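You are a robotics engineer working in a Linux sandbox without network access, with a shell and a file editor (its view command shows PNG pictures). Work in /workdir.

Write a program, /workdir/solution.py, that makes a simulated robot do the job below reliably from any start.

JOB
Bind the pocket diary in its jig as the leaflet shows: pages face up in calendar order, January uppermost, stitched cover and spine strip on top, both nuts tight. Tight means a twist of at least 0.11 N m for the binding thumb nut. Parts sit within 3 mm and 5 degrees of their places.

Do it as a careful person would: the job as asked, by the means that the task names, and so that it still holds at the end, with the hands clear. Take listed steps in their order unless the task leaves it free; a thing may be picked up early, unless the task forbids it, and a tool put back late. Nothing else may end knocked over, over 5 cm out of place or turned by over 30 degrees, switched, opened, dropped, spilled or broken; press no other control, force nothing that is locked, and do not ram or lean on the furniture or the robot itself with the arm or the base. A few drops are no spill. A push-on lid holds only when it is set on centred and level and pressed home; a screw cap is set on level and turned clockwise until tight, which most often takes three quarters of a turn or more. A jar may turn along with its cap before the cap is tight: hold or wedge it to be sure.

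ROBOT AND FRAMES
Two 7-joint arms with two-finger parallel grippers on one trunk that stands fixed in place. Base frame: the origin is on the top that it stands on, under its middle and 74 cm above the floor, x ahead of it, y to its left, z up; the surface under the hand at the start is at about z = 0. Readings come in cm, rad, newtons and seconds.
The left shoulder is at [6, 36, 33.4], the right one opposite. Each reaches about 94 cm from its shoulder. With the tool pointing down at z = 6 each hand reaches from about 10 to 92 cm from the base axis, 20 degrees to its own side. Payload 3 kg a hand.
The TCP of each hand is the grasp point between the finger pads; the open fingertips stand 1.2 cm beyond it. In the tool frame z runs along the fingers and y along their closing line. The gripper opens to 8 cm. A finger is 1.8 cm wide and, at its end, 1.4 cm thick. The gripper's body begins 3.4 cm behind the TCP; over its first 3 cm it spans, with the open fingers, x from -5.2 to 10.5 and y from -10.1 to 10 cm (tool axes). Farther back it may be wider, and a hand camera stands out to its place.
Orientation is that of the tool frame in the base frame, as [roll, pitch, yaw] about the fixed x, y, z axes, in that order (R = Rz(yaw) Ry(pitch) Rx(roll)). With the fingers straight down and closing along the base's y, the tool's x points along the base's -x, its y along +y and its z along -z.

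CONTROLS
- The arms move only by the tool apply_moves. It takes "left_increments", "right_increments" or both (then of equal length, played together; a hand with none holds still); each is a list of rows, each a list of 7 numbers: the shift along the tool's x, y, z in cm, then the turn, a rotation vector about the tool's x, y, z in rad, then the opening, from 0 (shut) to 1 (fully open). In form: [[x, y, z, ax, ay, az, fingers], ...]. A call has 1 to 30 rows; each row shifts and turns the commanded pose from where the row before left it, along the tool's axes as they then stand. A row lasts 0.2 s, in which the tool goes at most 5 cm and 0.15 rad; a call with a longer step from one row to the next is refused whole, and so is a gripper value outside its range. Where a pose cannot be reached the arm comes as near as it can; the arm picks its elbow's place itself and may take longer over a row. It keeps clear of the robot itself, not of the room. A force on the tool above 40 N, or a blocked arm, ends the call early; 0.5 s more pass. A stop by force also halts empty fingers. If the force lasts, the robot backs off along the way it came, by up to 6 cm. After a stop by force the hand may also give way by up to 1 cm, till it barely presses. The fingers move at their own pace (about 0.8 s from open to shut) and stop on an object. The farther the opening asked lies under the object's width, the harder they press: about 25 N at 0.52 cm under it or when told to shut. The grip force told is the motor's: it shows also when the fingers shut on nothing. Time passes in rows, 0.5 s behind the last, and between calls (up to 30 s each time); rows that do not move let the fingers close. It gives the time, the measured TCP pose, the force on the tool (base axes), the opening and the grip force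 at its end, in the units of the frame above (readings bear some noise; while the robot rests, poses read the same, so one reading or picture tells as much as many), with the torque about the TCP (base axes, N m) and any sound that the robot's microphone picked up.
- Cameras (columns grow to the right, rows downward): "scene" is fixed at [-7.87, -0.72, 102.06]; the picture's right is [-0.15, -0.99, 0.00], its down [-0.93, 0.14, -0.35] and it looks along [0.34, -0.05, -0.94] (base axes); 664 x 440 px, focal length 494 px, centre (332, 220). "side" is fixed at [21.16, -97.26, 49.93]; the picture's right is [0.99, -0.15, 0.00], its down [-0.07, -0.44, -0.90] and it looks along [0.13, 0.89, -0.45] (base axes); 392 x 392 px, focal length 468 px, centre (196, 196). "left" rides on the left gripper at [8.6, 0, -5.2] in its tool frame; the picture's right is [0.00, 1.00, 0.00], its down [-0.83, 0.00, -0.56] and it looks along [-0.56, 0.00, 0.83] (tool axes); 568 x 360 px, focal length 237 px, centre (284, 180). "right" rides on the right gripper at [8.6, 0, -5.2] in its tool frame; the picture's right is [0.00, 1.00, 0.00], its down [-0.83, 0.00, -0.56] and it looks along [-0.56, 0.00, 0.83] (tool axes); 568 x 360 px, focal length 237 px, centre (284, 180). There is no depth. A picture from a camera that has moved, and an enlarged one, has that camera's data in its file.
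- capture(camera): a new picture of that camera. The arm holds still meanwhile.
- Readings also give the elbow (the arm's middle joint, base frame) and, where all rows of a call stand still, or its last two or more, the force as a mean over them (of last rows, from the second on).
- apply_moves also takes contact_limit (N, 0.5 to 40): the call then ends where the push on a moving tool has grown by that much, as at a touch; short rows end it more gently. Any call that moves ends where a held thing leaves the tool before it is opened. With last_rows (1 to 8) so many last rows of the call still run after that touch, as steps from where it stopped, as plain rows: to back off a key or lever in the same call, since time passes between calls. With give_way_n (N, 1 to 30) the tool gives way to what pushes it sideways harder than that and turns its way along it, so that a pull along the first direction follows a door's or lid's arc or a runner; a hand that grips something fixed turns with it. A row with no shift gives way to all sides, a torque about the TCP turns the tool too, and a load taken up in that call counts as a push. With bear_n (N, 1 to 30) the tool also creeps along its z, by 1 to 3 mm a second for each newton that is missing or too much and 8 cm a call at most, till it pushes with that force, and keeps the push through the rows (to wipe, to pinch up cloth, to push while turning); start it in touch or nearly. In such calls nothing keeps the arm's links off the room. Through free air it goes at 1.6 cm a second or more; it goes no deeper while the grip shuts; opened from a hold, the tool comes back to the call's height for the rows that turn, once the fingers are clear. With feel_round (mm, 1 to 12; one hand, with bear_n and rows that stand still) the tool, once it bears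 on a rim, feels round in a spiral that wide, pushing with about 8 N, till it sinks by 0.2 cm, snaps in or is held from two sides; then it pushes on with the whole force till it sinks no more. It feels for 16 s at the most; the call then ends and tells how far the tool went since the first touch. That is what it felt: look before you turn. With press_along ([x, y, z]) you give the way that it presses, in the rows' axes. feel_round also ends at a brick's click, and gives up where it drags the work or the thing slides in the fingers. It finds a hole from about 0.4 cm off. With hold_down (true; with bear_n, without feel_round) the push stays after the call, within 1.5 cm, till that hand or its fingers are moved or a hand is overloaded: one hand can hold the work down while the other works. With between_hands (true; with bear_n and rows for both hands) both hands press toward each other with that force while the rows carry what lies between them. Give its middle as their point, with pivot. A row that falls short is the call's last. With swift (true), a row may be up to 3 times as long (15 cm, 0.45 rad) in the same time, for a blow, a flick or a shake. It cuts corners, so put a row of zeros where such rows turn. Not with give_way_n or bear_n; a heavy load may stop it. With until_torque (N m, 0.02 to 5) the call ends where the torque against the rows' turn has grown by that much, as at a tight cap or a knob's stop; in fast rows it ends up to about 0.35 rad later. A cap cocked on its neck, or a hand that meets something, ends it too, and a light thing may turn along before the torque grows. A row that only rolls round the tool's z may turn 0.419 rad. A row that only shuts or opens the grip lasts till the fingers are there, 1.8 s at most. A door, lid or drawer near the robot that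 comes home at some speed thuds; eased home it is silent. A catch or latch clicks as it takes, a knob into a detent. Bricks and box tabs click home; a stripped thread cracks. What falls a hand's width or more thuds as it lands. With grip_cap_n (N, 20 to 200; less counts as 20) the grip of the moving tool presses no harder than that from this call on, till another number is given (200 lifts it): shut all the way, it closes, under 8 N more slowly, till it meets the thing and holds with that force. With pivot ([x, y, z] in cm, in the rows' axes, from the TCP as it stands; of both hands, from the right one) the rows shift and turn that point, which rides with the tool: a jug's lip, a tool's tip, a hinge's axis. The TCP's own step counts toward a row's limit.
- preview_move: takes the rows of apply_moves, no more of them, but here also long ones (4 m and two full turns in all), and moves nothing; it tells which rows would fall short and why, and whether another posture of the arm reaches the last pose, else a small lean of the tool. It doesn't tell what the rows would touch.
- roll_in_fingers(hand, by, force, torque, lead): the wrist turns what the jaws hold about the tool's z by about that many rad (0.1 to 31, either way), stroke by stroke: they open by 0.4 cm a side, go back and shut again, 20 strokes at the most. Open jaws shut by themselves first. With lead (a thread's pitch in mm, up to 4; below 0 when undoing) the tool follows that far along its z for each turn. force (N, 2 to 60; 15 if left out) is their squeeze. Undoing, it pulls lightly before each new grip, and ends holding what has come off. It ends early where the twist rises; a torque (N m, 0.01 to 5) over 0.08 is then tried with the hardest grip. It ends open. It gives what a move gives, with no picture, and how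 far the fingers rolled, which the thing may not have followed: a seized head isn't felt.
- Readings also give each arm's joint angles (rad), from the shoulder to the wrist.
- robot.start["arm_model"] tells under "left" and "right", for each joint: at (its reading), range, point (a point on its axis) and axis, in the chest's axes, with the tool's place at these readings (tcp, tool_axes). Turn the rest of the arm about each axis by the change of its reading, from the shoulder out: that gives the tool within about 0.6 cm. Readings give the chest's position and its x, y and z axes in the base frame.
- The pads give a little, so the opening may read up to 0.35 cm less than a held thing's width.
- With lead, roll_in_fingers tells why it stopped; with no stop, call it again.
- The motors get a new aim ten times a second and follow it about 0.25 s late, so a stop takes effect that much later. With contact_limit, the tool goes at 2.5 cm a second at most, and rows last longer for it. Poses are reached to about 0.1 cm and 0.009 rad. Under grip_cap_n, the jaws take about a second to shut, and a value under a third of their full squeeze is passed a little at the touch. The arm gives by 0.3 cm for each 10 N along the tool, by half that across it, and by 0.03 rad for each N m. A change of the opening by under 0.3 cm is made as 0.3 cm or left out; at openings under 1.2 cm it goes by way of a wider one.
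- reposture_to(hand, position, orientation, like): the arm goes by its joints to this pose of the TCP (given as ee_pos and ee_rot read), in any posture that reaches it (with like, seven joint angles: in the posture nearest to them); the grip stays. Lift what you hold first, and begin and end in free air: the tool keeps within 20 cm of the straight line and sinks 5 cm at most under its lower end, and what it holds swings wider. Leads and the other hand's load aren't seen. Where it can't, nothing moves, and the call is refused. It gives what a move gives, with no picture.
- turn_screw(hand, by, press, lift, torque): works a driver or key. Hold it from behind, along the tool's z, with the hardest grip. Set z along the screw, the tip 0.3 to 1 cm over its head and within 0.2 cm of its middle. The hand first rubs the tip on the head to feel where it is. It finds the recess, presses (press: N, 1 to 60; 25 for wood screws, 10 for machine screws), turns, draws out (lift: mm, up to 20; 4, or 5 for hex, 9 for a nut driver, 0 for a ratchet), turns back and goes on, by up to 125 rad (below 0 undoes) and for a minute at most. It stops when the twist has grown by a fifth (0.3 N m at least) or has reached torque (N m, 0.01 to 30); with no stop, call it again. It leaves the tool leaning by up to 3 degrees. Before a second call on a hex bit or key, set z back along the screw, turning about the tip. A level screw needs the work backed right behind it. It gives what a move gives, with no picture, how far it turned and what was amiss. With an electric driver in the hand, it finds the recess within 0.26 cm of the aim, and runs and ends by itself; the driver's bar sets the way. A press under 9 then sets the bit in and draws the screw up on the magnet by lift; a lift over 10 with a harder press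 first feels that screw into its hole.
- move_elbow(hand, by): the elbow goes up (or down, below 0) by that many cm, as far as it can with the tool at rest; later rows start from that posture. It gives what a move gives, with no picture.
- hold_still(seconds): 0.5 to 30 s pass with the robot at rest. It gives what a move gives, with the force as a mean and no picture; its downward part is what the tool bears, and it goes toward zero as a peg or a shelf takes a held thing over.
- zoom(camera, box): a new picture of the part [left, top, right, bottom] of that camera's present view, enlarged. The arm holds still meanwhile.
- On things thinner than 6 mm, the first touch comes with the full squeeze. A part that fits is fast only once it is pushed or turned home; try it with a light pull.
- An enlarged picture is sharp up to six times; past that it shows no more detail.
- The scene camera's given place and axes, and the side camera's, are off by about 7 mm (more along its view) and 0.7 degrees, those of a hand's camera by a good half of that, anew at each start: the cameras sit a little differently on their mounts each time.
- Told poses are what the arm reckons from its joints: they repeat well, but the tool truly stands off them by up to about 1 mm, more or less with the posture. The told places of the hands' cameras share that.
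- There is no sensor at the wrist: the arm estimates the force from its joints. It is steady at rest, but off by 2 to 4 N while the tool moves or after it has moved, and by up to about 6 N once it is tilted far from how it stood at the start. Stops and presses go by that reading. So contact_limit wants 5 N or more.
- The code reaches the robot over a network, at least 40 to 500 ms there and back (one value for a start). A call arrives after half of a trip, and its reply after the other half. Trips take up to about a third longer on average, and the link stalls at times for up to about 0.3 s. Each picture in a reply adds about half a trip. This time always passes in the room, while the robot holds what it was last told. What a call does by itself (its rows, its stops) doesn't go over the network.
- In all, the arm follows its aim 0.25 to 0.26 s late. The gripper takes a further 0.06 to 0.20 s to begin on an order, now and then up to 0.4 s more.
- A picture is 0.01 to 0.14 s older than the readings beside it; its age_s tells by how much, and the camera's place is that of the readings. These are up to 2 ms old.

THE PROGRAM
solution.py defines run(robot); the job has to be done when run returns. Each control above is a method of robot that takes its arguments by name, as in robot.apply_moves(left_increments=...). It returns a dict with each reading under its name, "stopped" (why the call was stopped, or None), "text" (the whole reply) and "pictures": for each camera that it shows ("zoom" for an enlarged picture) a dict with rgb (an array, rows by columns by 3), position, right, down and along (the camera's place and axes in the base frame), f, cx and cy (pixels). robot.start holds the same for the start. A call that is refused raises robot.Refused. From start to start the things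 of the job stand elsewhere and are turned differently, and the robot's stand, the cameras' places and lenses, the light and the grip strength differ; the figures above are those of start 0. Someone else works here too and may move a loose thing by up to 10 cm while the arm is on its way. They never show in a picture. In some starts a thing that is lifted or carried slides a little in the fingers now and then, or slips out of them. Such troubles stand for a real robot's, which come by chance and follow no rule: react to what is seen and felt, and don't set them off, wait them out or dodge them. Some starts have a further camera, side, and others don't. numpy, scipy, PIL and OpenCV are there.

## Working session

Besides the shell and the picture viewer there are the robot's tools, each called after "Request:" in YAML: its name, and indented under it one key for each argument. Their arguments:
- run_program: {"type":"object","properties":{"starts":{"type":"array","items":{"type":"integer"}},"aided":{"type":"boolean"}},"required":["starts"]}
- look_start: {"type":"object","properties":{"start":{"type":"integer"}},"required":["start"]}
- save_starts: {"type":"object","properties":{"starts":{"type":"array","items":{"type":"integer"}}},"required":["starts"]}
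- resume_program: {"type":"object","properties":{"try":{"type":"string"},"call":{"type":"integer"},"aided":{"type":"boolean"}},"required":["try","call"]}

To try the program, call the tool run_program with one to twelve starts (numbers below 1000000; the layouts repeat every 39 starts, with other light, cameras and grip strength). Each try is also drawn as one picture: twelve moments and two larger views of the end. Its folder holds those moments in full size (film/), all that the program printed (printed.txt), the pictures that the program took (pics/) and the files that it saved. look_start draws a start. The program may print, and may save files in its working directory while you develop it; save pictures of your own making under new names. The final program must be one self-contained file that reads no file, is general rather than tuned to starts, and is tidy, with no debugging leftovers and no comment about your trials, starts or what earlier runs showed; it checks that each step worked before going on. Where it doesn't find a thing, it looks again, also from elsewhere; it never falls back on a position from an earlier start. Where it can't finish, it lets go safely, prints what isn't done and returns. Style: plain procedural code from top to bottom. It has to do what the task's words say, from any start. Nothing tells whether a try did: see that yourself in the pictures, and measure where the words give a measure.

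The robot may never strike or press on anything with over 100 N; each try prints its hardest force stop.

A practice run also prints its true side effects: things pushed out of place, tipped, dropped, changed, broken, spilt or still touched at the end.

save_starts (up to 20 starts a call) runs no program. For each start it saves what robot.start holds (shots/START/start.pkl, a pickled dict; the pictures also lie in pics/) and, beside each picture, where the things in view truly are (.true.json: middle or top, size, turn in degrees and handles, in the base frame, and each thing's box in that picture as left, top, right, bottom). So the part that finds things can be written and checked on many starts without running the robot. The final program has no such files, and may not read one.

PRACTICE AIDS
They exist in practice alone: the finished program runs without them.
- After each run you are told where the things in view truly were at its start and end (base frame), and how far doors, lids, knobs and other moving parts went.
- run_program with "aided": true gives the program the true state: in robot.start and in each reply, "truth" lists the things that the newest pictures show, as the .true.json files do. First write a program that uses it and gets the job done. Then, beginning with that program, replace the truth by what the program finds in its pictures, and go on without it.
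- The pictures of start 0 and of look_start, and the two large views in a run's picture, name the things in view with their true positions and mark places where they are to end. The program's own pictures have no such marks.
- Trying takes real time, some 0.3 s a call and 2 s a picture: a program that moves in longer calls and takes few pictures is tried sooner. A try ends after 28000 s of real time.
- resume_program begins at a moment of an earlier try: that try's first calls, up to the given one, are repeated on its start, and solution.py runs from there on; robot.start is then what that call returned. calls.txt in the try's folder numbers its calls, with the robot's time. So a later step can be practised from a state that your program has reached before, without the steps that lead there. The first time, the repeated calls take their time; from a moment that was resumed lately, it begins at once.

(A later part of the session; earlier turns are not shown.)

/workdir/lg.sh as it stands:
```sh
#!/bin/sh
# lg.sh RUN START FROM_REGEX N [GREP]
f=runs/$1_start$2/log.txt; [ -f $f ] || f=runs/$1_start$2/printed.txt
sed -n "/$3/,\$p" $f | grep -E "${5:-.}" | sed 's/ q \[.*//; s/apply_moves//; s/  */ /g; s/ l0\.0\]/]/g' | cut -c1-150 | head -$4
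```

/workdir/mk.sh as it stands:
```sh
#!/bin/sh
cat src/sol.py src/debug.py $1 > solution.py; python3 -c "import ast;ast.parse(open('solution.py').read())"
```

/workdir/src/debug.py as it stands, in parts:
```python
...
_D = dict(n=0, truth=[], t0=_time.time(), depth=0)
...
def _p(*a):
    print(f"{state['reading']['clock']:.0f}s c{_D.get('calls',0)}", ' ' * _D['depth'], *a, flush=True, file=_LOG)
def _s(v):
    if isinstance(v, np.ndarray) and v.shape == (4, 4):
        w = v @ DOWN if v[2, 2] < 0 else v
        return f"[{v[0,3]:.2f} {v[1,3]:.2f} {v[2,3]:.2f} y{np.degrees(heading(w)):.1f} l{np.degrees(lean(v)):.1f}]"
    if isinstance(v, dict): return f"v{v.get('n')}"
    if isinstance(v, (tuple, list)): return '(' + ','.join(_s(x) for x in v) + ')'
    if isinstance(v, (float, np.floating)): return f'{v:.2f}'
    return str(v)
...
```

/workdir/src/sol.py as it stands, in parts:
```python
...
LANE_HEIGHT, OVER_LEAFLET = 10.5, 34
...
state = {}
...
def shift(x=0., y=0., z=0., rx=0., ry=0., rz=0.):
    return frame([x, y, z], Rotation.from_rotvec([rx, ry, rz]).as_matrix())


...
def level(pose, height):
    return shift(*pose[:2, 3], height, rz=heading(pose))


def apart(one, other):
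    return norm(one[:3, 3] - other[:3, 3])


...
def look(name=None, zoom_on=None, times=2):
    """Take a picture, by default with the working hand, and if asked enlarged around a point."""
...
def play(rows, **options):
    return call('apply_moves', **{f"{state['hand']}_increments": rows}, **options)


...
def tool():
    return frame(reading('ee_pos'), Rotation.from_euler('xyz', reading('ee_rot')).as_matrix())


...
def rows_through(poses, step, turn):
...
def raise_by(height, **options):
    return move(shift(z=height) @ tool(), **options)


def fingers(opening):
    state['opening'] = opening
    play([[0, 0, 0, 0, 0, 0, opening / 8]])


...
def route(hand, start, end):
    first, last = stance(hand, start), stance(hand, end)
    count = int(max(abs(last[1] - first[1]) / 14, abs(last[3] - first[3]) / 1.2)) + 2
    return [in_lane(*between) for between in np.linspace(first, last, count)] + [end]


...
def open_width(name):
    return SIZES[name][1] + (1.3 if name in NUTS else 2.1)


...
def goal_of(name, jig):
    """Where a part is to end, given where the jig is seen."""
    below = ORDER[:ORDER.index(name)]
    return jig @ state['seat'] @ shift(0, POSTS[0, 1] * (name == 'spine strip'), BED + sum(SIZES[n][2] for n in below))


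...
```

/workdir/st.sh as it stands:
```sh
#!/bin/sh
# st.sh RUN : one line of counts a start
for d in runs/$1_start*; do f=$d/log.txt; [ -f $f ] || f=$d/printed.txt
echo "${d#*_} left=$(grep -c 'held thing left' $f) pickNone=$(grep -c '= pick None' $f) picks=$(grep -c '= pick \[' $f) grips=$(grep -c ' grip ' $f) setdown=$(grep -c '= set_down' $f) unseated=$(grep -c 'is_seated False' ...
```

Request:
run_program:
  starts: [221,222,223,224,225,226,227,228,229,230,231,232]
  aided: true

```text
start 221: the program ran to its end; ended at 698 s after 444 calls; force stops 0; side effects: none; picture: runs/059_start221/film.png
truly, at the start (base frame, cm): back cover middle [30.1, 9.8, 4.1], turned -122.0 degrees; purple page block middle [21.7, -26.5, 2.2], turned -95.0 degrees; orange page block middle [23.1, 24.7, 2.2], turned -122.0 degrees; blue page block middle [36.2, -18.7, 2.2], turned -95.0 degrees; yellow page block middle [18.4, 17.1, 2.2], turned -122.0 degrees; green page block middle [35.5, -27.6, 2.2], turned -95.0 degrees; pink page block middle [34.8, 17.5, 2.2], turned -122.0 degrees; stitched front cover middle [22.5, -17.6, 2.2], turned -95.0 degrees; spine strip middle [33.1, -37.9, 1.8], turned -90.0 degrees; binding thumb nut middle [43.0, -50.3, 0.6], turned 4.0 degrees; binding thumb nut middle [42.3, -41.5, 0.6], turned -126.0 degrees; leaflet middle [61.1, 3.5, 13.3], turned -89.0 degrees; gathering board middle [29.0, -22.6, 1.0], turned -95.0 degrees; strip rest middle [28.1, -37.9, 0.8], turned -90.0 degrees; gathering board middle [26.6, 17.2, 1.0], turned -122.0 degrees; cotton reel middle [67.6, -55.0, 2.8], turned -90.0 degrees
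truly, at the end (base frame, cm): back cover middle [31.6, -5.0, 4.7], turned -90.0 degrees; purple page block middle [31.7, -5.0, 3.1], turned -90.0 degrees; orange page block middle [31.6, -5.0, 3.5], turned -90.0 degrees; blue page block middle [31.7, -5.0, 3.9], turned -90.0 degrees; yellow page block middle [31.7, -5.0, 4.3], turned -90.0 degrees; green page block middle [31.7, -5.0, 4.7], turned -90.0 degrees; pink page block middle [31.7, -5.0, 5.1], turned -90.0 degrees; stitched front cover middle [31.7, -5.1, 5.4], turned -90.0 degrees; spine strip middle [31.7, -3.1, 5.8], turned -90.0 degrees; binding thumb nut middle [34.9, -3.1, 6.6], turned 159.0 degrees; binding thumb nut middle [28.3, -3.1, 6.6], turned 26.0 degrees
The diary is bound and both nuts are tight.

start 222: the program ran to its end; ended at 809 s after 457 calls; force stops 0; side effects: none; picture: runs/059_start222/film.png
truly, at the start (base frame, cm): back cover middle [39.4, 29.3, 4.1], turned -115.0 degrees; purple page block middle [16.9, -4.8, 2.2], turned -98.0 degrees; orange page block middle [30.7, 43.3, 2.2], turned -115.0 degrees; blue page block middle [31.8, 2.1, 2.2], turned -98.0 degrees; yellow page block middle [26.9, 35.1, 2.2], turned -115.0 degrees; green page block middle [30.5, -6.8, 2.2], turned -98.0 degrees; pink page block middle [43.2, 37.5, 2.2], turned -115.0 degrees; stitched front cover middle [18.2, 4.1, 2.2], turned -98.0 degrees; spine strip middle [42.5, -20.5, 1.8], turned -87.0 degrees; binding thumb nut middle [48.0, 11.6, 0.6], turned -85.0 degrees; binding thumb nut middle [6.6, -15.4, 0.6], turned 95.0 degrees; leaflet middle [64.9, 14.1, 13.3], turned -91.0 degrees; gathering board middle [35.1, 36.2, 1.0], turned -115.0 degrees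; gathering board middle [24.4, -1.4, 1.0], turned -98.0 degrees; strip rest middle [37.5, -20.8, 0.8], turned -87.0 degrees
truly, at the end (base frame, cm): back cover middle [31.6, 15.0, 4.7], turned -90.0 degrees; purple page block middle [31.6, 15.0, 3.1], turned -89.0 degrees; orange page block middle [31.6, 15.0, 3.5], turned -89.0 degrees; blue page block middle [31.6, 15.0, 3.9], turned -89.0 degrees; yellow page block middle [31.6, 15.0, 4.3], turned -89.0 degrees; green page block middle [31.6, 15.0, 4.7], turned -89.0 degrees; pink page block middle [31.6, 15.1, 5.1], turned -89.0 degrees; stitched front cover middle [31.6, 15.0, 5.4], turned -89.0 degrees; spine strip middle [31.5, 16.9, 5.8], turned -89.0 degrees; binding thumb nut middle [28.3, 16.9, 6.6], turned 113.0 degrees; binding thumb nut middle [34.9, 16.9, 6.6], turned -73.0 degrees
The diary is bound and both nuts are tight.

start 223: the program ran to its end; ended at 1249 s after 569 calls; force stops 0; side effects: none; picture: runs/059_start223/film.png
truly, at the start (base frame, cm): back cover middle [36.0, -8.1, 4.1], turned -80.0 degrees; purple page block middle [23.2, -45.2, 2.2], turned -97.0 degrees; orange page block middle [20.9, -1.5, 2.2], turned -80.0 degrees; blue page block middle [38.0, -37.9, 2.2], turned -97.0 degrees; yellow page block middle [22.4, -10.4, 2.2], turned -80.0 degrees; green page block middle [36.9, -46.8, 2.2], turned -97.0 degrees; pink page block middle [34.5, 0.8, 2.2], turned -80.0 degrees; stitched front cover middle [24.3, -36.3, 2.2], turned -97.0 degrees; spine strip middle [40.2, -56.8, 1.8], turned -82.0 degrees; binding thumb nut middle [14.0, -52.7, 0.6], turned 131.0 degrees; binding thumb nut middle [49.6, -36.4, 0.6], turned 116.0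 degrees; leaflet middle [63.5, -30.6, 13.3], turned -89.0 degrees; strip rest middle [35.2, -57.5, 0.8], turned -82.0 degrees; gathering board middle [28.4, -4.9, 1.0], turned -80.0 degrees
truly, at the end (base frame, cm): back cover middle [31.6, -25.0, 4.7], turned -90.0 degrees; purple page block middle [31.7, -25.0, 3.1], turned -90.0 degrees; orange page block middle [31.6, -25.0, 3.5], turned -90.0 degrees; blue page block middle [31.7, -25.0, 3.9], turned -90.0 degrees; yellow page block middle [31.6, -25.0, 4.3], turned -90.0 degrees; green page block middle [31.6, -25.0, 4.7], turned -90.0 degrees; pink page block middle [31.6, -25.0, 5.1], turned -90.0 degrees; stitched front cover middle [31.7, -25.1, 5.4], turned -90.0 degrees; spine strip middle [31.7, -23.2, 5.8], turned -90.0 degrees; binding thumb nut middle [28.3, -23.1, 6.6], turned 120.0 degrees; binding thumb nut middle [34.9, -23.1, 6.6], turned 73.0 degrees
The diary is bound and both nuts are tight.

start 224: the program ran to its end; ended at 932 s after 521 calls; force stops 0; side effects: none; picture: runs/059_start224/film.png
truly, at the start (base frame, cm): back cover middle [39.1, -4.0, 4.1], turned -61.0 degrees; purple page block middle [24.0, -49.2, 2.2], turned -87.0 degrees; orange page block middle [22.6, -2.8, 2.2], turned -61.0 degrees; blue page block middle [37.4, -39.6, 2.2], turned -87.0 degrees; yellow page block middle [27.0, -10.7, 2.2], turned -61.0 degrees; green page block middle [37.8, -48.6, 2.2], turned -87.0 degrees; pink page block middle [34.7, 3.9, 2.2], turned -61.0 degrees; stitched front cover middle [23.6, -40.3, 2.2], turned -87.0 degrees; spine strip middle [40.7, -61.9, 1.8], turned -101.0 degrees; binding thumb nut middle [25.6, -61.0, 1.2],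 turned -124.0 degrees; binding thumb nut middle [10.2, -55.7, 0.6], turned -54.0 degrees; leaflet middle [61.1, -30.1, 13.3], turned -84.0 degrees; gathering board middle [30.9, -3.4, 1.0], turned -61.0 degrees; strip rest middle [35.8, -60.9, 0.8], turned -101.0 degrees
truly, at the end (base frame, cm): back cover middle [31.6, -25.0, 4.7], turned -90.0 degrees; purple page block middle [31.6, -25.0, 3.1], turned -90.0 degrees; orange page block middle [31.7, -25.0, 3.5], turned -90.0 degrees; blue page block middle [31.7, -25.0, 3.9], turned -90.0 degrees; yellow page block middle [31.7, -25.0, 4.3], turned -90.0 degrees; green page block middle [31.6, -25.0, 4.7], turned -90.0 degrees; pink page block middle [31.7, -25.0, 5.1], turned -90.0 degrees; stitched front cover middle [31.6, -25.1, 5.4], turned -90.0 degrees; spine strip middle [31.7, -23.2, 5.8], turned -90.0 degrees; binding thumb nut middle [34.9, -23.1, 6.6], turned -155.0 degrees; binding thumb nut middle [28.3, -23.1, 6.6], turned -69.0 degrees
The diary is bound and both nuts are tight.

start 225: the program ran to its end; ended at 954 s after 510 calls; force stops 0; side effects: none; picture: runs/059_start225/film.png
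truly, at the start (base frame, cm): back cover middle [30.6, 10.9, 4.1], turned -74.0 degrees; purple page block middle [23.6, -28.0, 2.2], turned -88.0 degrees; orange page block middle [14.8, 15.7, 2.2], turned -74.0 degrees; blue page block middle [37.1, -18.5, 2.2], turned -88.0 degrees; yellow page block middle [17.3, 7.1, 2.2], turned -74.0 degrees; green page block middle [37.4, -27.5, 2.2], turned -88.0 degrees; pink page block middle [28.1, 19.6, 2.2], turned -74.0 degrees; stitched front cover middle [23.3, -19.0, 2.2], turned -88.0 degrees; spine strip middle [39.7, -40.2, 1.8], turned -87.0 degrees; binding thumb nut middle [50.7, -24.2, 0.6], turned -59.0 degrees; leaflet middle [63.8, -7.5, 13.3], turned -89.0 degrees; gathering board middle [30.3, -23.3, 1.0], turned -88.0 degrees; strip rest middle [34.8, -40.4, 0.8], turned -87.0 degrees; cotton reel middle [67.6, -55.0, 2.8], turned -90.0 degrees
truly, at the end (base frame, cm): back cover middle [31.6, -5.0, 4.7], turned -90.0 degrees; purple page block middle [31.6, -5.0, 3.1], turned -91.0 degrees; orange page block middle [31.6, -5.0, 3.5], turned -90.0 degrees; blue page block middle [31.6, -5.0, 3.9], turned -90.0 degrees; yellow page block middle [31.6, -5.0, 4.3], turned -90.0 degrees; green page block middle [31.6, -5.0, 4.7], turned -90.0 degrees; pink page block middle [31.6, -5.0, 5.1], turned -90.0 degrees; stitched front cover middle [31.6, -5.1, 5.4], turned -90.0 degrees; spine strip middle [31.6, -3.2, 5.8], turned -90.0 degrees; binding thumb nut middle [28.3, -3.1, 6.6], turned 7.0 degrees; binding thumb nut middle [34.9, -3.1, 6.6], turned -93.0 degrees
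The diary is bound and both nuts are tight.

start 226: the program ran to its end; ended at 891 s after 521 calls; force stops 0; side effects: none; picture: runs/059_start226/film.png
truly, at the start (base frame, cm): back cover middle [35.1, 11.8, 4.1], turned -80.0 degrees; purple page block middle [24.7, -27.1, 2.2], turned -88.0 degrees; orange page block middle [19.9, 18.4, 2.2], turned -80.0 degrees; blue page block middle [38.1, -17.5, 2.2], turned -88.0 degrees; yellow page block middle [21.5, 9.6, 2.2], turned -80.0 degrees; green page block middle [38.5, -26.5, 2.2], turned -88.0 degrees; pink page block middle [33.5, 20.8, 2.2], turned -80.0 degrees; stitched front cover middle [24.3, -18.2, 2.2], turned -88.0 degrees; spine strip middle [33.5, -42.5, 1.8], turned -91.0 degrees; binding thumb nut middle [11.1, -24.5, 0.6], turned -63.0 degrees; binding thumb nut middle [28.0, -34.1, 0.6], turned -18.0 degrees; leaflet middle [57.6, 1.9, 13.3], turned -92.0 degrees; cotton reel middle [67.6, -55.0, 2.8], turned -90.0 degrees; gathering board middle [27.5, 15.1, 1.0], turned -80.0 degrees; gathering board middle [31.4, -22.4, 1.0], turned -88.0 degrees; cotton reel middle [62.6, -62.0, 2.8], turned -90.0 degrees
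truly, at the end (base frame, cm): back cover middle [31.6, -5.0, 4.7], turned -90.0 degrees; purple page block middle [31.6, -5.0, 3.1], turned -90.0 degrees; orange page block middle [31.6, -5.0, 3.5], turned -90.0 degrees; blue page block middle [31.6, -5.0, 3.9], turned -90.0 degrees; yellow page block middle [31.6, -5.0, 4.3], turned -90.0 degrees; green page block middle [31.6, -5.0, 4.7], turned -90.0 degrees; pink page block middle [31.6, -5.0, 5.1], turned -90.0 degrees; stitched front cover middle [31.6, -5.0, 5.4], turned -90.0 degrees; spine strip middle [31.6, -3.1, 5.8], turned -90.0 degrees; binding thumb nut middle [34.9, -3.1, 6.6], turned -63.0 degrees; binding thumb nut middle [28.3, -3.1, 6.6], turned -137.0 degrees
The diary is bound and both nuts are tight.

start 227: the program ran to its end; ended at 813 s after 445 calls; force stops 0; side effects: none; picture: runs/059_start227/film.png
truly, at the start (base frame, cm): back cover middle [41.9, 31.5, 4.1], turned -63.0 degrees; purple page block middle [16.2, -9.3, 2.2], turned -102.0 degrees; orange page block middle [25.5, 33.4, 2.2], turned -63.0 degrees; blue page block middle [31.5, -3.2, 2.2], turned -102.0 degrees; yellow page block middle [29.6, 25.3, 2.2], turned -63.0 degrees; green page block middle [29.7, -12.0, 2.2], turned -102.0 degrees; pink page block middle [37.8, 39.6, 2.2], turned -63.0 degrees; stitched front cover middle [18.0, -0.5, 2.2], turned -102.0 degrees; spine strip middle [33.4, -21.9, 1.8], turned -89.0 degrees; binding thumb nut middle [52.4, -19.2, 0.6], turned -115.0 degrees; binding thumb nut middle [28.2, -29.6, 0.6], turned 145.0 degrees; leaflet middle [61.4, 14.3, 13.3], turned -91.0 degrees; gathering board middle [33.7, 32.4, 1.0], turned -63.0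 degrees
truly, at the end (base frame, cm): back cover middle [31.6, 10.0, 4.7], turned -90.0 degrees; orange page block middle [31.6, 10.0, 3.5], turned -90.0 degrees; blue page block middle [31.7, 10.0, 3.9], turned -90.0 degrees; yellow page block middle [31.6, 10.0, 4.3], turned -90.0 degrees; green page block middle [31.6, 10.0, 4.7], turned -90.0 degrees; pink page block middle [31.7, 10.0, 5.1], turned -90.0 degrees; stitched front cover middle [31.7, 9.9, 5.4], turned -90.0 degrees; spine strip middle [31.7, 11.8, 5.8], turned -90.0 degrees; binding thumb nut middle [28.3, 11.9, 6.6], turned 53.0 degrees; binding thumb nut middle [34.9, 11.9, 6.6], turned 123.0 degrees
The diary is bound and both nuts are tight.

start 228: the program ran to its end; ended at 864 s after 490 calls; force stops 0; side effects: none; picture: runs/059_start228/film.png
truly, at the start (base frame, cm): back cover middle [27.3, -11.8, 4.1], turned -104.0 degrees; purple page block middle [25.4, -47.9, 2.2], turned -93.0 degrees; orange page block middle [16.1, 0.3, 2.2], turned -104.0 degrees; blue page block middle [39.6, -39.6, 2.2], turned -93.0 degrees; yellow page block middle [13.9, -8.4, 2.2], turned -104.0 degrees; green page block middle [39.2, -48.5, 2.2], turned -93.0 degrees; pink page block middle [29.5, -3.0, 2.2], turned -104.0 degrees; stitched front cover middle [25.8, -39.0, 2.2], turned -93.0 degrees; spine strip middle [36.6, -58.0, 1.8], turned -90.0 degrees; binding thumb nut middle [11.9, -54.1, 0.6], turned 64.0 degrees; binding thumb nut middle [35.6, -68.0, 0.6], turned -38.0 degrees; strip rest middle [31.6, -58.0, 0.8], turned -90.0 degrees; leaflet middle [58.2, -27.3, 13.3], turned -94.0 degrees; gathering board middle [32.5, -43.8, 1.0], turned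 -93.0 degrees
truly, at the end (base frame, cm): back cover middle [31.6, -25.0, 4.7], turned -90.0 degrees; purple page block middle [31.7, -25.0, 3.1], turned -90.0 degrees; orange page block middle [31.6, -25.0, 3.5], turned -90.0 degrees; blue page block middle [31.7, -25.0, 3.9], turned -90.0 degrees; yellow page block middle [31.6, -25.0, 4.3], turned -90.0 degrees; green page block middle [31.6, -25.0, 4.7], turned -90.0 degrees; stitched front cover middle [31.7, -25.1, 5.4], turned -90.0 degrees; spine strip middle [31.7, -23.2, 5.8], turned -90.0 degrees; binding thumb nut middle [28.3, -23.1, 6.6], turned 21.0 degrees; binding thumb nut middle [34.9, -23.1, 6.6], turned -61.0 degrees
The diary is bound and both nuts are tight.

start 229: the program ran to its end; ended at 611 s after 254 calls; force stops 0; side effects: none; picture: runs/059_start229/film.png
truly, at the start (base frame, cm): back cover middle [37.4, 23.1, 4.1], turned -67.0 degrees; purple page block middle [22.3, -16.7, 2.2], turned -92.0 degrees; orange page block middle [21.1, 26.0, 2.2], turned -67.0 degrees; blue page block middle [36.3, -8.1, 2.2], turned -92.0 degrees; yellow page block middle [24.7, 17.7, 2.2], turned -67.0 degrees; green page block middle [36.1, -17.1, 2.2], turned -92.0 degrees; pink page block middle [33.8, 31.4, 2.2], turned -67.0 degrees; stitched front cover middle [22.5, -7.8, 2.2], turned -92.0 degrees; spine strip middle [41.1, -28.7, 1.8], turned -65.0 degrees; binding thumb nut middle [26.5, -31.5, 0.9], turned -143.0 degrees; binding thumb nut middle [38.4, -34.2, 0.8], turned -101.0 degrees; leaflet middle [58.0, 2.6, 13.3], turned -89.0 degrees; strip rest middle [36.6, -30.8, 0.8], turned -65.0 degrees; gathering board middle [29.3, -12.4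, 1.0], turned -92.0 degrees; gathering board middle [29.3, 24.5, 1.0], turned -67.0 degrees; cotton reel middle [67.6, -45.0, 2.8], turned -90.0 degrees
truly, at the end (base frame, cm): back cover middle [31.6, 5.0, 4.7], turned -90.0 degrees; purple page block middle [31.7, 5.0, 3.1], turned -90.0 degrees; orange page block middle [31.4, 11.4, 1.1], turned -89.0 degrees; blue page block middle [36.3, -8.1, 2.2], turned -92.0 degrees; yellow page block middle [25.3, 16.1, 1.8], turned -68.0 degrees; green page block middle [36.1, -17.1, 2.2], turned -92.0 degrees; pink page block middle [33.6, 32.3, 2.2], turned -68.0 degrees; stitched front cover middle [22.5, -7.8, 2.2], turned -92.0 degrees; spine strip middle [41.1, -28.7, 1.8], turned -65.0 degrees; binding thumb nut middle [26.5, -31.5, 0.9], turned -143.0 degrees; binding thumb nut middle [38.4, -34.2, 0.8], turned -101.0 degrees
Not finished: no hand reaches the orange page block.

start 230: the program ran to its end; ended at 736 s after 455 calls; force stops 0; side effects: none; picture: runs/059_start230/film.png
truly, at the start (base frame, cm): back cover middle [29.1, 6.7, 4.1], turned -90.0 degrees; purple page block middle [22.9, -28.6, 2.2], turned -89.0 degrees; orange page block middle [15.3, 15.8, 2.2], turned -90.0 degrees; blue page block middle [36.5, -19.3, 2.2], turned -89.0 degrees; yellow page block middle [15.3, 6.8, 2.2], turned -90.0 degrees; green page block middle [36.7, -28.2, 2.2], turned -89.0 degrees; pink page block middle [29.1, 15.8, 2.2], turned -90.0 degrees; stitched front cover middle [22.7, -19.6, 2.2], turned -89.0 degrees; spine strip middle [44.5, -40.3, 1.8], turned -84.0 degrees; binding thumb nut middle [33.2, -48.3, 0.6], turned 108.0 degrees; binding thumb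 nut middle [36.7, -43.3, 1.2], turned -18.0 degrees; leaflet middle [58.7, 5.3, 13.3], turned -92.0 degrees; cotton reel middle [67.6, -55.0, 2.8], turned -90.0 degrees; strip rest middle [39.5, -40.8, 0.8], turned -84.0 degrees; cotton reel middle [62.6, -62.0, 2.8], turned -90.0 degrees; gathering board middle [22.2, 11.2, 1.0], turned -90.0 degrees
truly, at the end (base frame, cm): back cover middle [31.6, -5.0, 4.7], turned -90.0 degrees; purple page block middle [31.6, -5.0, 3.1], turned -90.0 degrees; orange page block middle [31.5, -5.0, 3.5], turned -90.0 degrees; blue page block middle [31.5, -5.0, 3.9], turned -90.0 degrees; yellow page block middle [31.5, -5.0, 4.3], turned -90.0 degrees; green page block middle [31.5, -4.9, 4.7], turned -90.0 degrees; pink page block middle [31.5, -5.0, 5.1], turned -90.0 degrees; stitched front cover middle [31.5, -5.0, 5.4], turned -90.0 degrees; spine strip middle [31.5, -3.1, 5.8], turned -90.0 degrees; binding thumb nut middle [34.9, -3.1, 6.6], turned -60.0 degrees; binding thumb nut middle [28.3, -3.1, 6.6], turned 179.0 degrees
The diary is bound and both nuts are tight.

start 231: the program ran to its end; ended at 800 s after 471 calls; force stops 0; side effects: none; picture: runs/059_start231/film.png
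truly, at the start (base frame, cm): back cover middle [36.4, 19.3, 4.1], turned -120.0 degrees; purple page block middle [23.4, -17.0, 2.2], turned -89.0 degrees; orange page block middle [28.9, 34.0, 2.2], turned -120.0 degrees; blue page block middle [37.1, -7.8, 2.2], turned -89.0 degrees; yellow page block middle [24.4, 26.2, 2.2], turned -120.0 degrees; green page block middle [37.2, -16.8, 2.2], turned -89.0 degrees; pink page block middle [40.9, 27.2, 2.2], turned -120.0 degrees; stitched front cover middle [23.3, -8.0, 2.2], turned -89.0 degrees; spine strip middle [39.8, -29.8, 1.8], turned -88.0 degrees; binding thumb nut middle [48.4, -18.8, 0.6], turned -16.0 degrees; binding thumb nut middle [27.8, -33.9, 0.9], turned -111.0 degrees; leaflet middle [65.7, 2.7, 13.3], turned -90.0 degrees; gathering board middle [30.3, -12.4, 1.0], turned -89.0 degrees; gathering board middle [32.6, 26.6, 1.0], turned -120.0 degrees; strip rest middle [34.8, -30.0, 0.8], turned -88.0 degrees
truly, at the end (base frame, cm): back cover middle [31.6, 5.0, 4.7], turned -90.0 degrees; purple page block middle [31.6, 5.0, 3.1], turned -90.0 degrees; orange page block middle [31.6, 5.0, 3.5], turned -90.0 degrees; blue page block middle [31.7, 5.0, 3.9], turned -90.0 degrees; yellow page block middle [31.7, 5.0, 4.3], turned -90.0 degrees; green page block middle [31.6, 5.0, 4.7], turned -90.0 degrees; pink page block middle [31.7, 5.0, 5.1], turned -90.0 degrees; stitched front cover middle [31.7, 4.9, 5.4], turned -90.0 degrees; spine strip middle [31.7, 6.8, 5.8], turned -90.0 degrees; binding thumb nut middle [34.9, 6.9, 6.6], turned -21.0 degrees; binding thumb nut middle [28.3, 6.9, 6.6], turned -121.0 degrees
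The diary is bound and both nuts are tight.

start 232: the program ran to its end; ended at 846 s after 474 calls; force stops 0; side effects: none; picture: runs/059_start232/film.png
truly, at the start (base frame, cm): back cover middle [42.9, 23.0, 4.1], turned -77.0 degrees; purple page block middle [24.2, -17.7, 2.2], turned -94.0 degrees; orange page block middle [27.4, 28.6, 2.2], turned -77.0 degrees; blue page block middle [38.6, -9.7, 2.2], turned -94.0 degrees; yellow page block middle [29.4, 19.9, 2.2], turned -77.0 degrees; green page block middle [38.0, -18.7, 2.2], turned -94.0 degrees; pink page block middle [40.8, 31.8, 2.2], turned -77.0 degrees; stitched front cover middle [24.8, -8.8, 2.2], turned -94.0 degrees; spine strip middle [36.6, -28.0, 1.8], turned -90.0 degrees; binding thumb nut middle [10.5, 0.0, 0.6], turned 131.0 degrees; binding thumb nut middle [39.3, -37.2, 0.6], turned 123.0 degrees; leaflet middle [62.6, 6.6, 13.3], turned -85.0 degrees; gathering board middle [35.1, 25.8, 1.0], turned -77.0 degrees; gathering board middle [31.4, -13.8, 1.0], turned -94.0 degrees; strip rest middle [31.6, -28.0, 0.8], turned -90.0 degrees; cotton reel middle [67.6, -45.0, 2.8], turned -90.0 degrees
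truly, at the end (base frame, cm): back cover middle [31.6, 5.0, 4.7], turned -90.0 degrees; purple page block middle [31.7, 5.0, 3.1], turned -91.0 degrees; orange page block middle [31.7, 5.0, 3.5], turned -91.0 degrees; blue page block middle [31.6, 5.0, 3.9], turned -91.0 degrees; yellow page block middle [31.7, 5.0, 4.3], turned -91.0 degrees; green page block middle [31.6, 5.0, 4.7], turned -91.0 degrees; pink page block middle [31.7, 5.0, 5.1], turned -91.0 degrees; stitched front cover middle [31.7, 4.9, 5.4], turned -90.0 degrees; spine strip middle [31.7, 6.8, 5.8], turned -90.0 degrees; binding thumb nut middle [34.9, 6.9, 6.6], turned 73.0 degrees; binding thumb nut middle [28.3, 6.9, 6.6], turned -36.0 degrees
The diary is bound and both nuts are tight.
```

```bash
cd /workdir && ./st.sh 059; ./lg.sh 059 229 'stack orange' 150 '!|grip|= |fingers|thread|set_down|survey'
```

```text
start221 left=0 pickNone=0 picks=11 grips=11 setdown=0 unseated=0 missed=0 nostart=0 gone=0 rif=5 spiral=0 reach=0 surveys=2 | The diary is bound and both nuts are tight.
start222 left=0 pickNone=0 picks=12 grips=12 setdown=1 unseated=0 missed=0 nostart=0 gone=0 rif=5 spiral=0 reach=0 surveys=2 | The diary is bound and both nuts are tight.
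start223 left=1 pickNone=0 picks=15 grips=18 setdown=4 unseated=0 missed=0 nostart=0 gone=0 rif=5 spiral=0 reach=0 surveys=7 | The diary is bound and both nuts are tight.
start224 left=0 pickNone=0 picks=14 grips=14 setdown=3 unseated=0 missed=0 nostart=0 gone=0 rif=5 spiral=0 reach=0 surveys=3 | The diary is bound and both nuts are tight.
start225 left=0 pickNone=0 picks=13 grips=15 setdown=2 unseated=0 missed=0 nostart=0 gone=0 rif=5 spiral=2 reach=0 surveys=3 | The diary is bound and both nuts are tight.
start226 left=1 pickNone=0 picks=14 grips=15 setdown=3 unseated=0 missed=0 nostart=0 gone=0 rif=5 spiral=0 reach=0 surveys=5 | The diary is bound and both nuts are tight.
start227 left=0 pickNone=0 picks=11 grips=11 setdown=0 unseated=0 missed=0 nostart=0 gone=0 rif=5 spiral=0 reach=0 surveys=2 | The diary is bound and both nuts are tight.
start228 left=0 pickNone=0 picks=13 grips=13 setdown=2 unseated=0 missed=0 nostart=0 gone=0 rif=5 spiral=0 reach=0 surveys=2 | The diary is bound and both nuts are tight.
start229 left=0 pickNone=2 picks=3 grips=16 setdown=0 unseated=1 missed=13 nostart=0 gone=0 rif=0 spiral=0 reach=0 surveys=3 | Not finished: no hand reaches the orange page block.
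start230 left=0 pickNone=0 picks=12 grips=12 setdown=1 unseated=0 missed=0 nostart=0 gone=0 rif=5 spiral=0 reach=0 surveys=3 | The diary is bound and both nuts are tight.
start231 left=0 pickNone=0 picks=12 grips=12 setdown=1 unseated=0 missed=0 nostart=0 gone=0 rif=5 spiral=0 reach=0 surveys=3 | The diary is bound and both nuts are tight.
start232 left=0 pickNone=0 picks=12 grips=12 setdown=1 unseated=0 missed=0 nostart=0 gone=0 rif=5 spiral=1 reach=0 surveys=2 | The diary is bound and both nuts are tight.
198s c98 grip right [ 0. 28.] (0, True) previews 13
217s c104 fingers 0 -> 5.42 41.6 [21.37 25.98 2.86 y23.2 l28.3]
217s c104 = close_on True
220s c107 = pick [21.12 25.84 2.00 y23.5]
220s c107 = fetch [21.12 25.84 2.00 y23.5]
220s c107 thread orange page block
220s c108 ! stopped in row 11 (right hand): the held thing lef [31.9, 5.18, 10.35] F [1.2, -0.8, 1.2] w 0.0 q 
223s c108 = thread None
223s c109 = is_seated False
223s c109 survey
234s c112 = survey v36
244s c114 grip left [180. -12.] (0, True) previews 14
256s c119 ! stopped in row 4 (left hand): touch; the commanded [31.41, 12.0, 3.45] F [-1.2, 2.5, -0.3] w 7.6 q 
260s c120 = close_on False
261s c121 fingers 7.57 -> 7.6 0.0 [31.40 11.99 3.56 y178.8 l21.0]
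284s c126 grip right [22. 0.] (0, False) previews 15
295s c131 ! stopped in row 9 (right hand): touch; the commande [31.28, 11.87, 3.37] F [-0.3, -0.4, 2.5] w 7.6 q 
299s c132 = close_on False
300s c133 fingers 7.57 -> 7.6 0.0 [31.26 11.85 3.48 y22.0 l17.9]
302s c135 grip right [22. 0.] (-2, False) previews 16
312s c140 ! stopped in row 5 (right hand): touch; the commande [29.4, 11.82, 3.9] F [-0.1, 0.3, 0.9] w 7.6 q 
316s c141 = close_on False
317s c142 fingers 7.57 -> 7.6 0.1 [29.40 11.84 3.99 y21.9 l14.5]
319s c144 grip right [ 22. -12.] (0, False) previews 17
328s c149 ! stopped in row 5 (right hand): touch; the commande [30.96, 11.76, 3.81] F [0.8, -0.4, 0.7] w 7.6 q 
332s c150 = close_on False
334s c151 fingers 7.57 -> 7.6 0.2 [30.90 11.71 3.92 y23.6 l15.6]
335s c153 grip right [202. 0.] (-2, False) previews 18
350s c158 ! stopped in row 3 (right hand): touch; the commande [29.33, 12.39, 4.66] F [1.2, -0.3, 1.8] w 7.6 q 
353s c159 = close_on False
354s c160 fingers 7.57 -> 7.6 0.2 [29.21 12.35 4.72 y-156.6 l16.1]
356s c161 = pick None
356s c161 survey
371s c164 = survey v47
381s c166 grip left [180. -12.] (0, True) previews 19
393s c171 ! stopped in row 5 (left hand): touch; the commanded [31.69, 12.11, 3.56] F [-0.9, 1.7, -0.8] w 7.6 q 
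396s c172 = close_on False
398s c173 fingers 7.57 -> 7.6 0.0 [31.72 12.12 3.66 y-179.9 l18.8]
399s c175 grip left [-22. 40.] (3.6, False) previews 20
408s c178 ! stopped in row 3 (left hand): touch; the commanded [38.22, 11.33, 6.13] F [0.4, 1.9, -0.3] w 7.6 q 
413s c180 ! stopped in row 5 (left hand): touch; the commanded [38.14, 11.41, 5.96] F [-0.6, 3.4, -0.3] w 7.6 q 
417s c181 = close_on False
418s c182 fingers 7.57 -> 7.6 0.0 [38.05 11.42 6.07 y-23.7 l36.3]
419s c184 grip left [158. -12.] (3.6, False) previews 21
435s c189 ! stopped in row 9 (left hand): touch; the commanded [35.07, 12.1, 3.29] F [-1.9, 0.8, -1.2] w 7.6 q 
439s c190 = close_on False
440s c191 fingers 7.57 -> 7.6 0.1 [35.08 12.11 3.38 y157.4 l17.0]
464s c196 grip left [158. -20.] (3.6, False) previews 22
471s c199 ! stopped in row 2 (left hand): touch; the commanded [35.62, 12.23, 4.58] F [-2.3, 2.4, -0.8] w 7.6 q 
476s c201 ! stopped in row 9 (left hand): touch; the commanded [35.34, 11.99, 3.4] F [-2.6, 1.9, -1.3] w 7.6 q 
481s c202 = close_on False
482s c203 fingers 7.57 -> 7.6 0.1 [35.36 12.01 3.45 y156.0 l20.1]
504s c208 grip right [158. -20.] (3.6, False) previews 23
515s c213 ! stopped in row 7 (right hand): touch; the commande [35.26, 12.07, 3.47] F [0.6, -1.3, 2.2] w 7.6 q 
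519s c214 = close_on False
520s c215 fingers 7.57 -> 7.6 0.7 [35.32 12.07 3.48 y156.8 l19.8]
522s c216 = pick None
541s c226 grip right [ 0. -12.] (0, True) previews 27
556s c231 ! stopped in row 4 (right hand): touch; the commande [30.77, 12.75, 4.45] F [1.6, 0.0, 3.8] w 7.6 q 
560s c232 = close_on False
561s c233 fingers 7.57 -> 7.6 0.1 [30.72 12.72 4.51 y3.5 l22.2]
562s c235 grip right [-22. 15.] (3.6, False) previews 28
573s c240 ! stopped in row 5 (right hand): touch; the commande [35.98, 12.25, 4.52] F [2.1, 3.3, 2.6] w 7.57 q 
577s c241 = close_on False
578s c242 fingers 7.57 -> 7.57 0.1 [35.95 12.13 4.66 y-23.0 l17.4]
580s c244 grip right [ 22. -12.] (0, False) previews 29
591s c249 ! stopped in row 7 (right hand): touch; the commande [31.07, 11.98, 3.69] F [0.3, -0.9, 1.6] w 7.6 q 
596s c250 = close_on False
597s c251 fingers 7.57 -> 7.6 0.1 [31.05 11.91 3.75 y24.4 l16.3]
```

View /workdir/runs/059_start229/film.png

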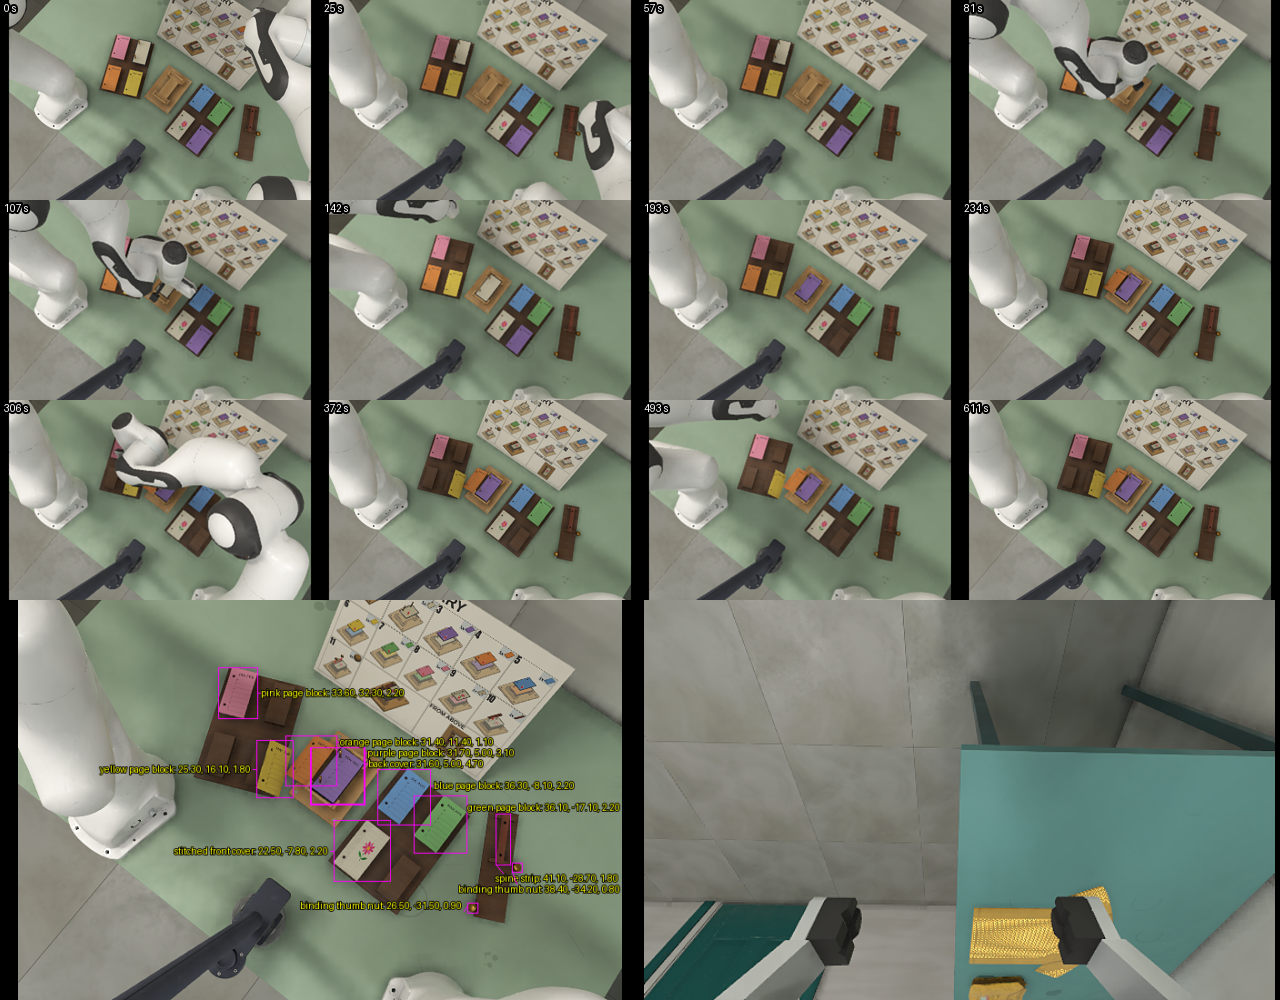

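```bash
cd /workdir && grep -h -B8 'held thing left' runs/059_start22[36]/log.txt | grep -E 'pick|thread|start_nut|held|set_down' | cut -c1-140; cat exp/r1.py; cat > exp/drop.py <<'EOF'


# ---- development: drop every flat part once on its way
_thread0 = thread
_dropped = set()
_close0 = close_on
def close_on(name, at):
    ok = _close0(name, at)
    _D['miss'] = 0 if ok else _D.get('miss', 0) + 1
    if _D['miss'] >= MISSES: fingers(open_width(name)); raise_by(8); raise SystemError('misses')
    return ok
MISSES = 3
def thread(name):
    rng = np.random.default_rng(int(abs(state['jig'][1, 3] * 1e4)) + len(_dropped) + len(name))
    if name in _dropped or (name == 'back cover' and rng.random() < .6):
        _dropped.add(name)
        return _thread0(name)
    _dropped.add(name)
    goal = goal_of(name, state['jig'])
    rows = rows_through([tool(), *route(state['hand'], tool(), level(goal, LANE_HEIGHT - 1) @ inv(state['held']))], 4., .14)
    P = [tool()]
    for r in rows: P.append(P[-1] @ shift(*r[:6]))
    s = np.cumsum([apart(a, b) for a, b in zip(P, P[1:])])
    k = int(np.searchsorted(s, s[-1] - rng.uniform(0, min(s[-1], 22))))
    k = max(k - 1, 0)
    for r in rows[k:]: r[6] = open_width(name) / 8
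    rows = rows[:k + 4]
    for f in range(0, len(rows), 30): play(rows[f:f + 30])
    fingers(0)
    look('scene'); T = _D['truth']; look(); T = T + _D['truth']
    t = [t for t in T if name in t['name']]
    j = state['jig'][:2, 3]
    _p('DROP', name, _s(tool()), *([np.array(t[0]['centre'][:2]) - j, t[0]['foot_top_z'], 'yaw', t[0]['yaw'] + 90, 'tilt', t[0]['tilt']] if t else []))
def survey_stop(*a): raise SystemError('stacked')
fasten = survey_stop
def sweep_nuts_clear(): pass
def move_nuts_clear(): pass
EOF
./mk.sh exp/drop.py
```

```text
923s c441    = pick [13.93 -52.72 -0.00 y0.2 l0.0]
923s c441   set_down
923s c443       ! apply_moves stopped in row 8 (right hand): the held thing left heard: thud [41.12, -66.29, 10.27] F [-0.7, 1.5, -0.6] w 0.
630s c403        ! apply_moves stopped in row 2 (left hand): the held thing left   [28.03, -34.15, 8.92] F [1.2, 0.9, 0.1] w 0.0 q 

VERBOSE = 2
_stack, _set_up = stack, set_up
def stack(name):
    if name == 'spine strip': _stack(name)
def move_nuts_clear(): state['top'] = 5.6
```

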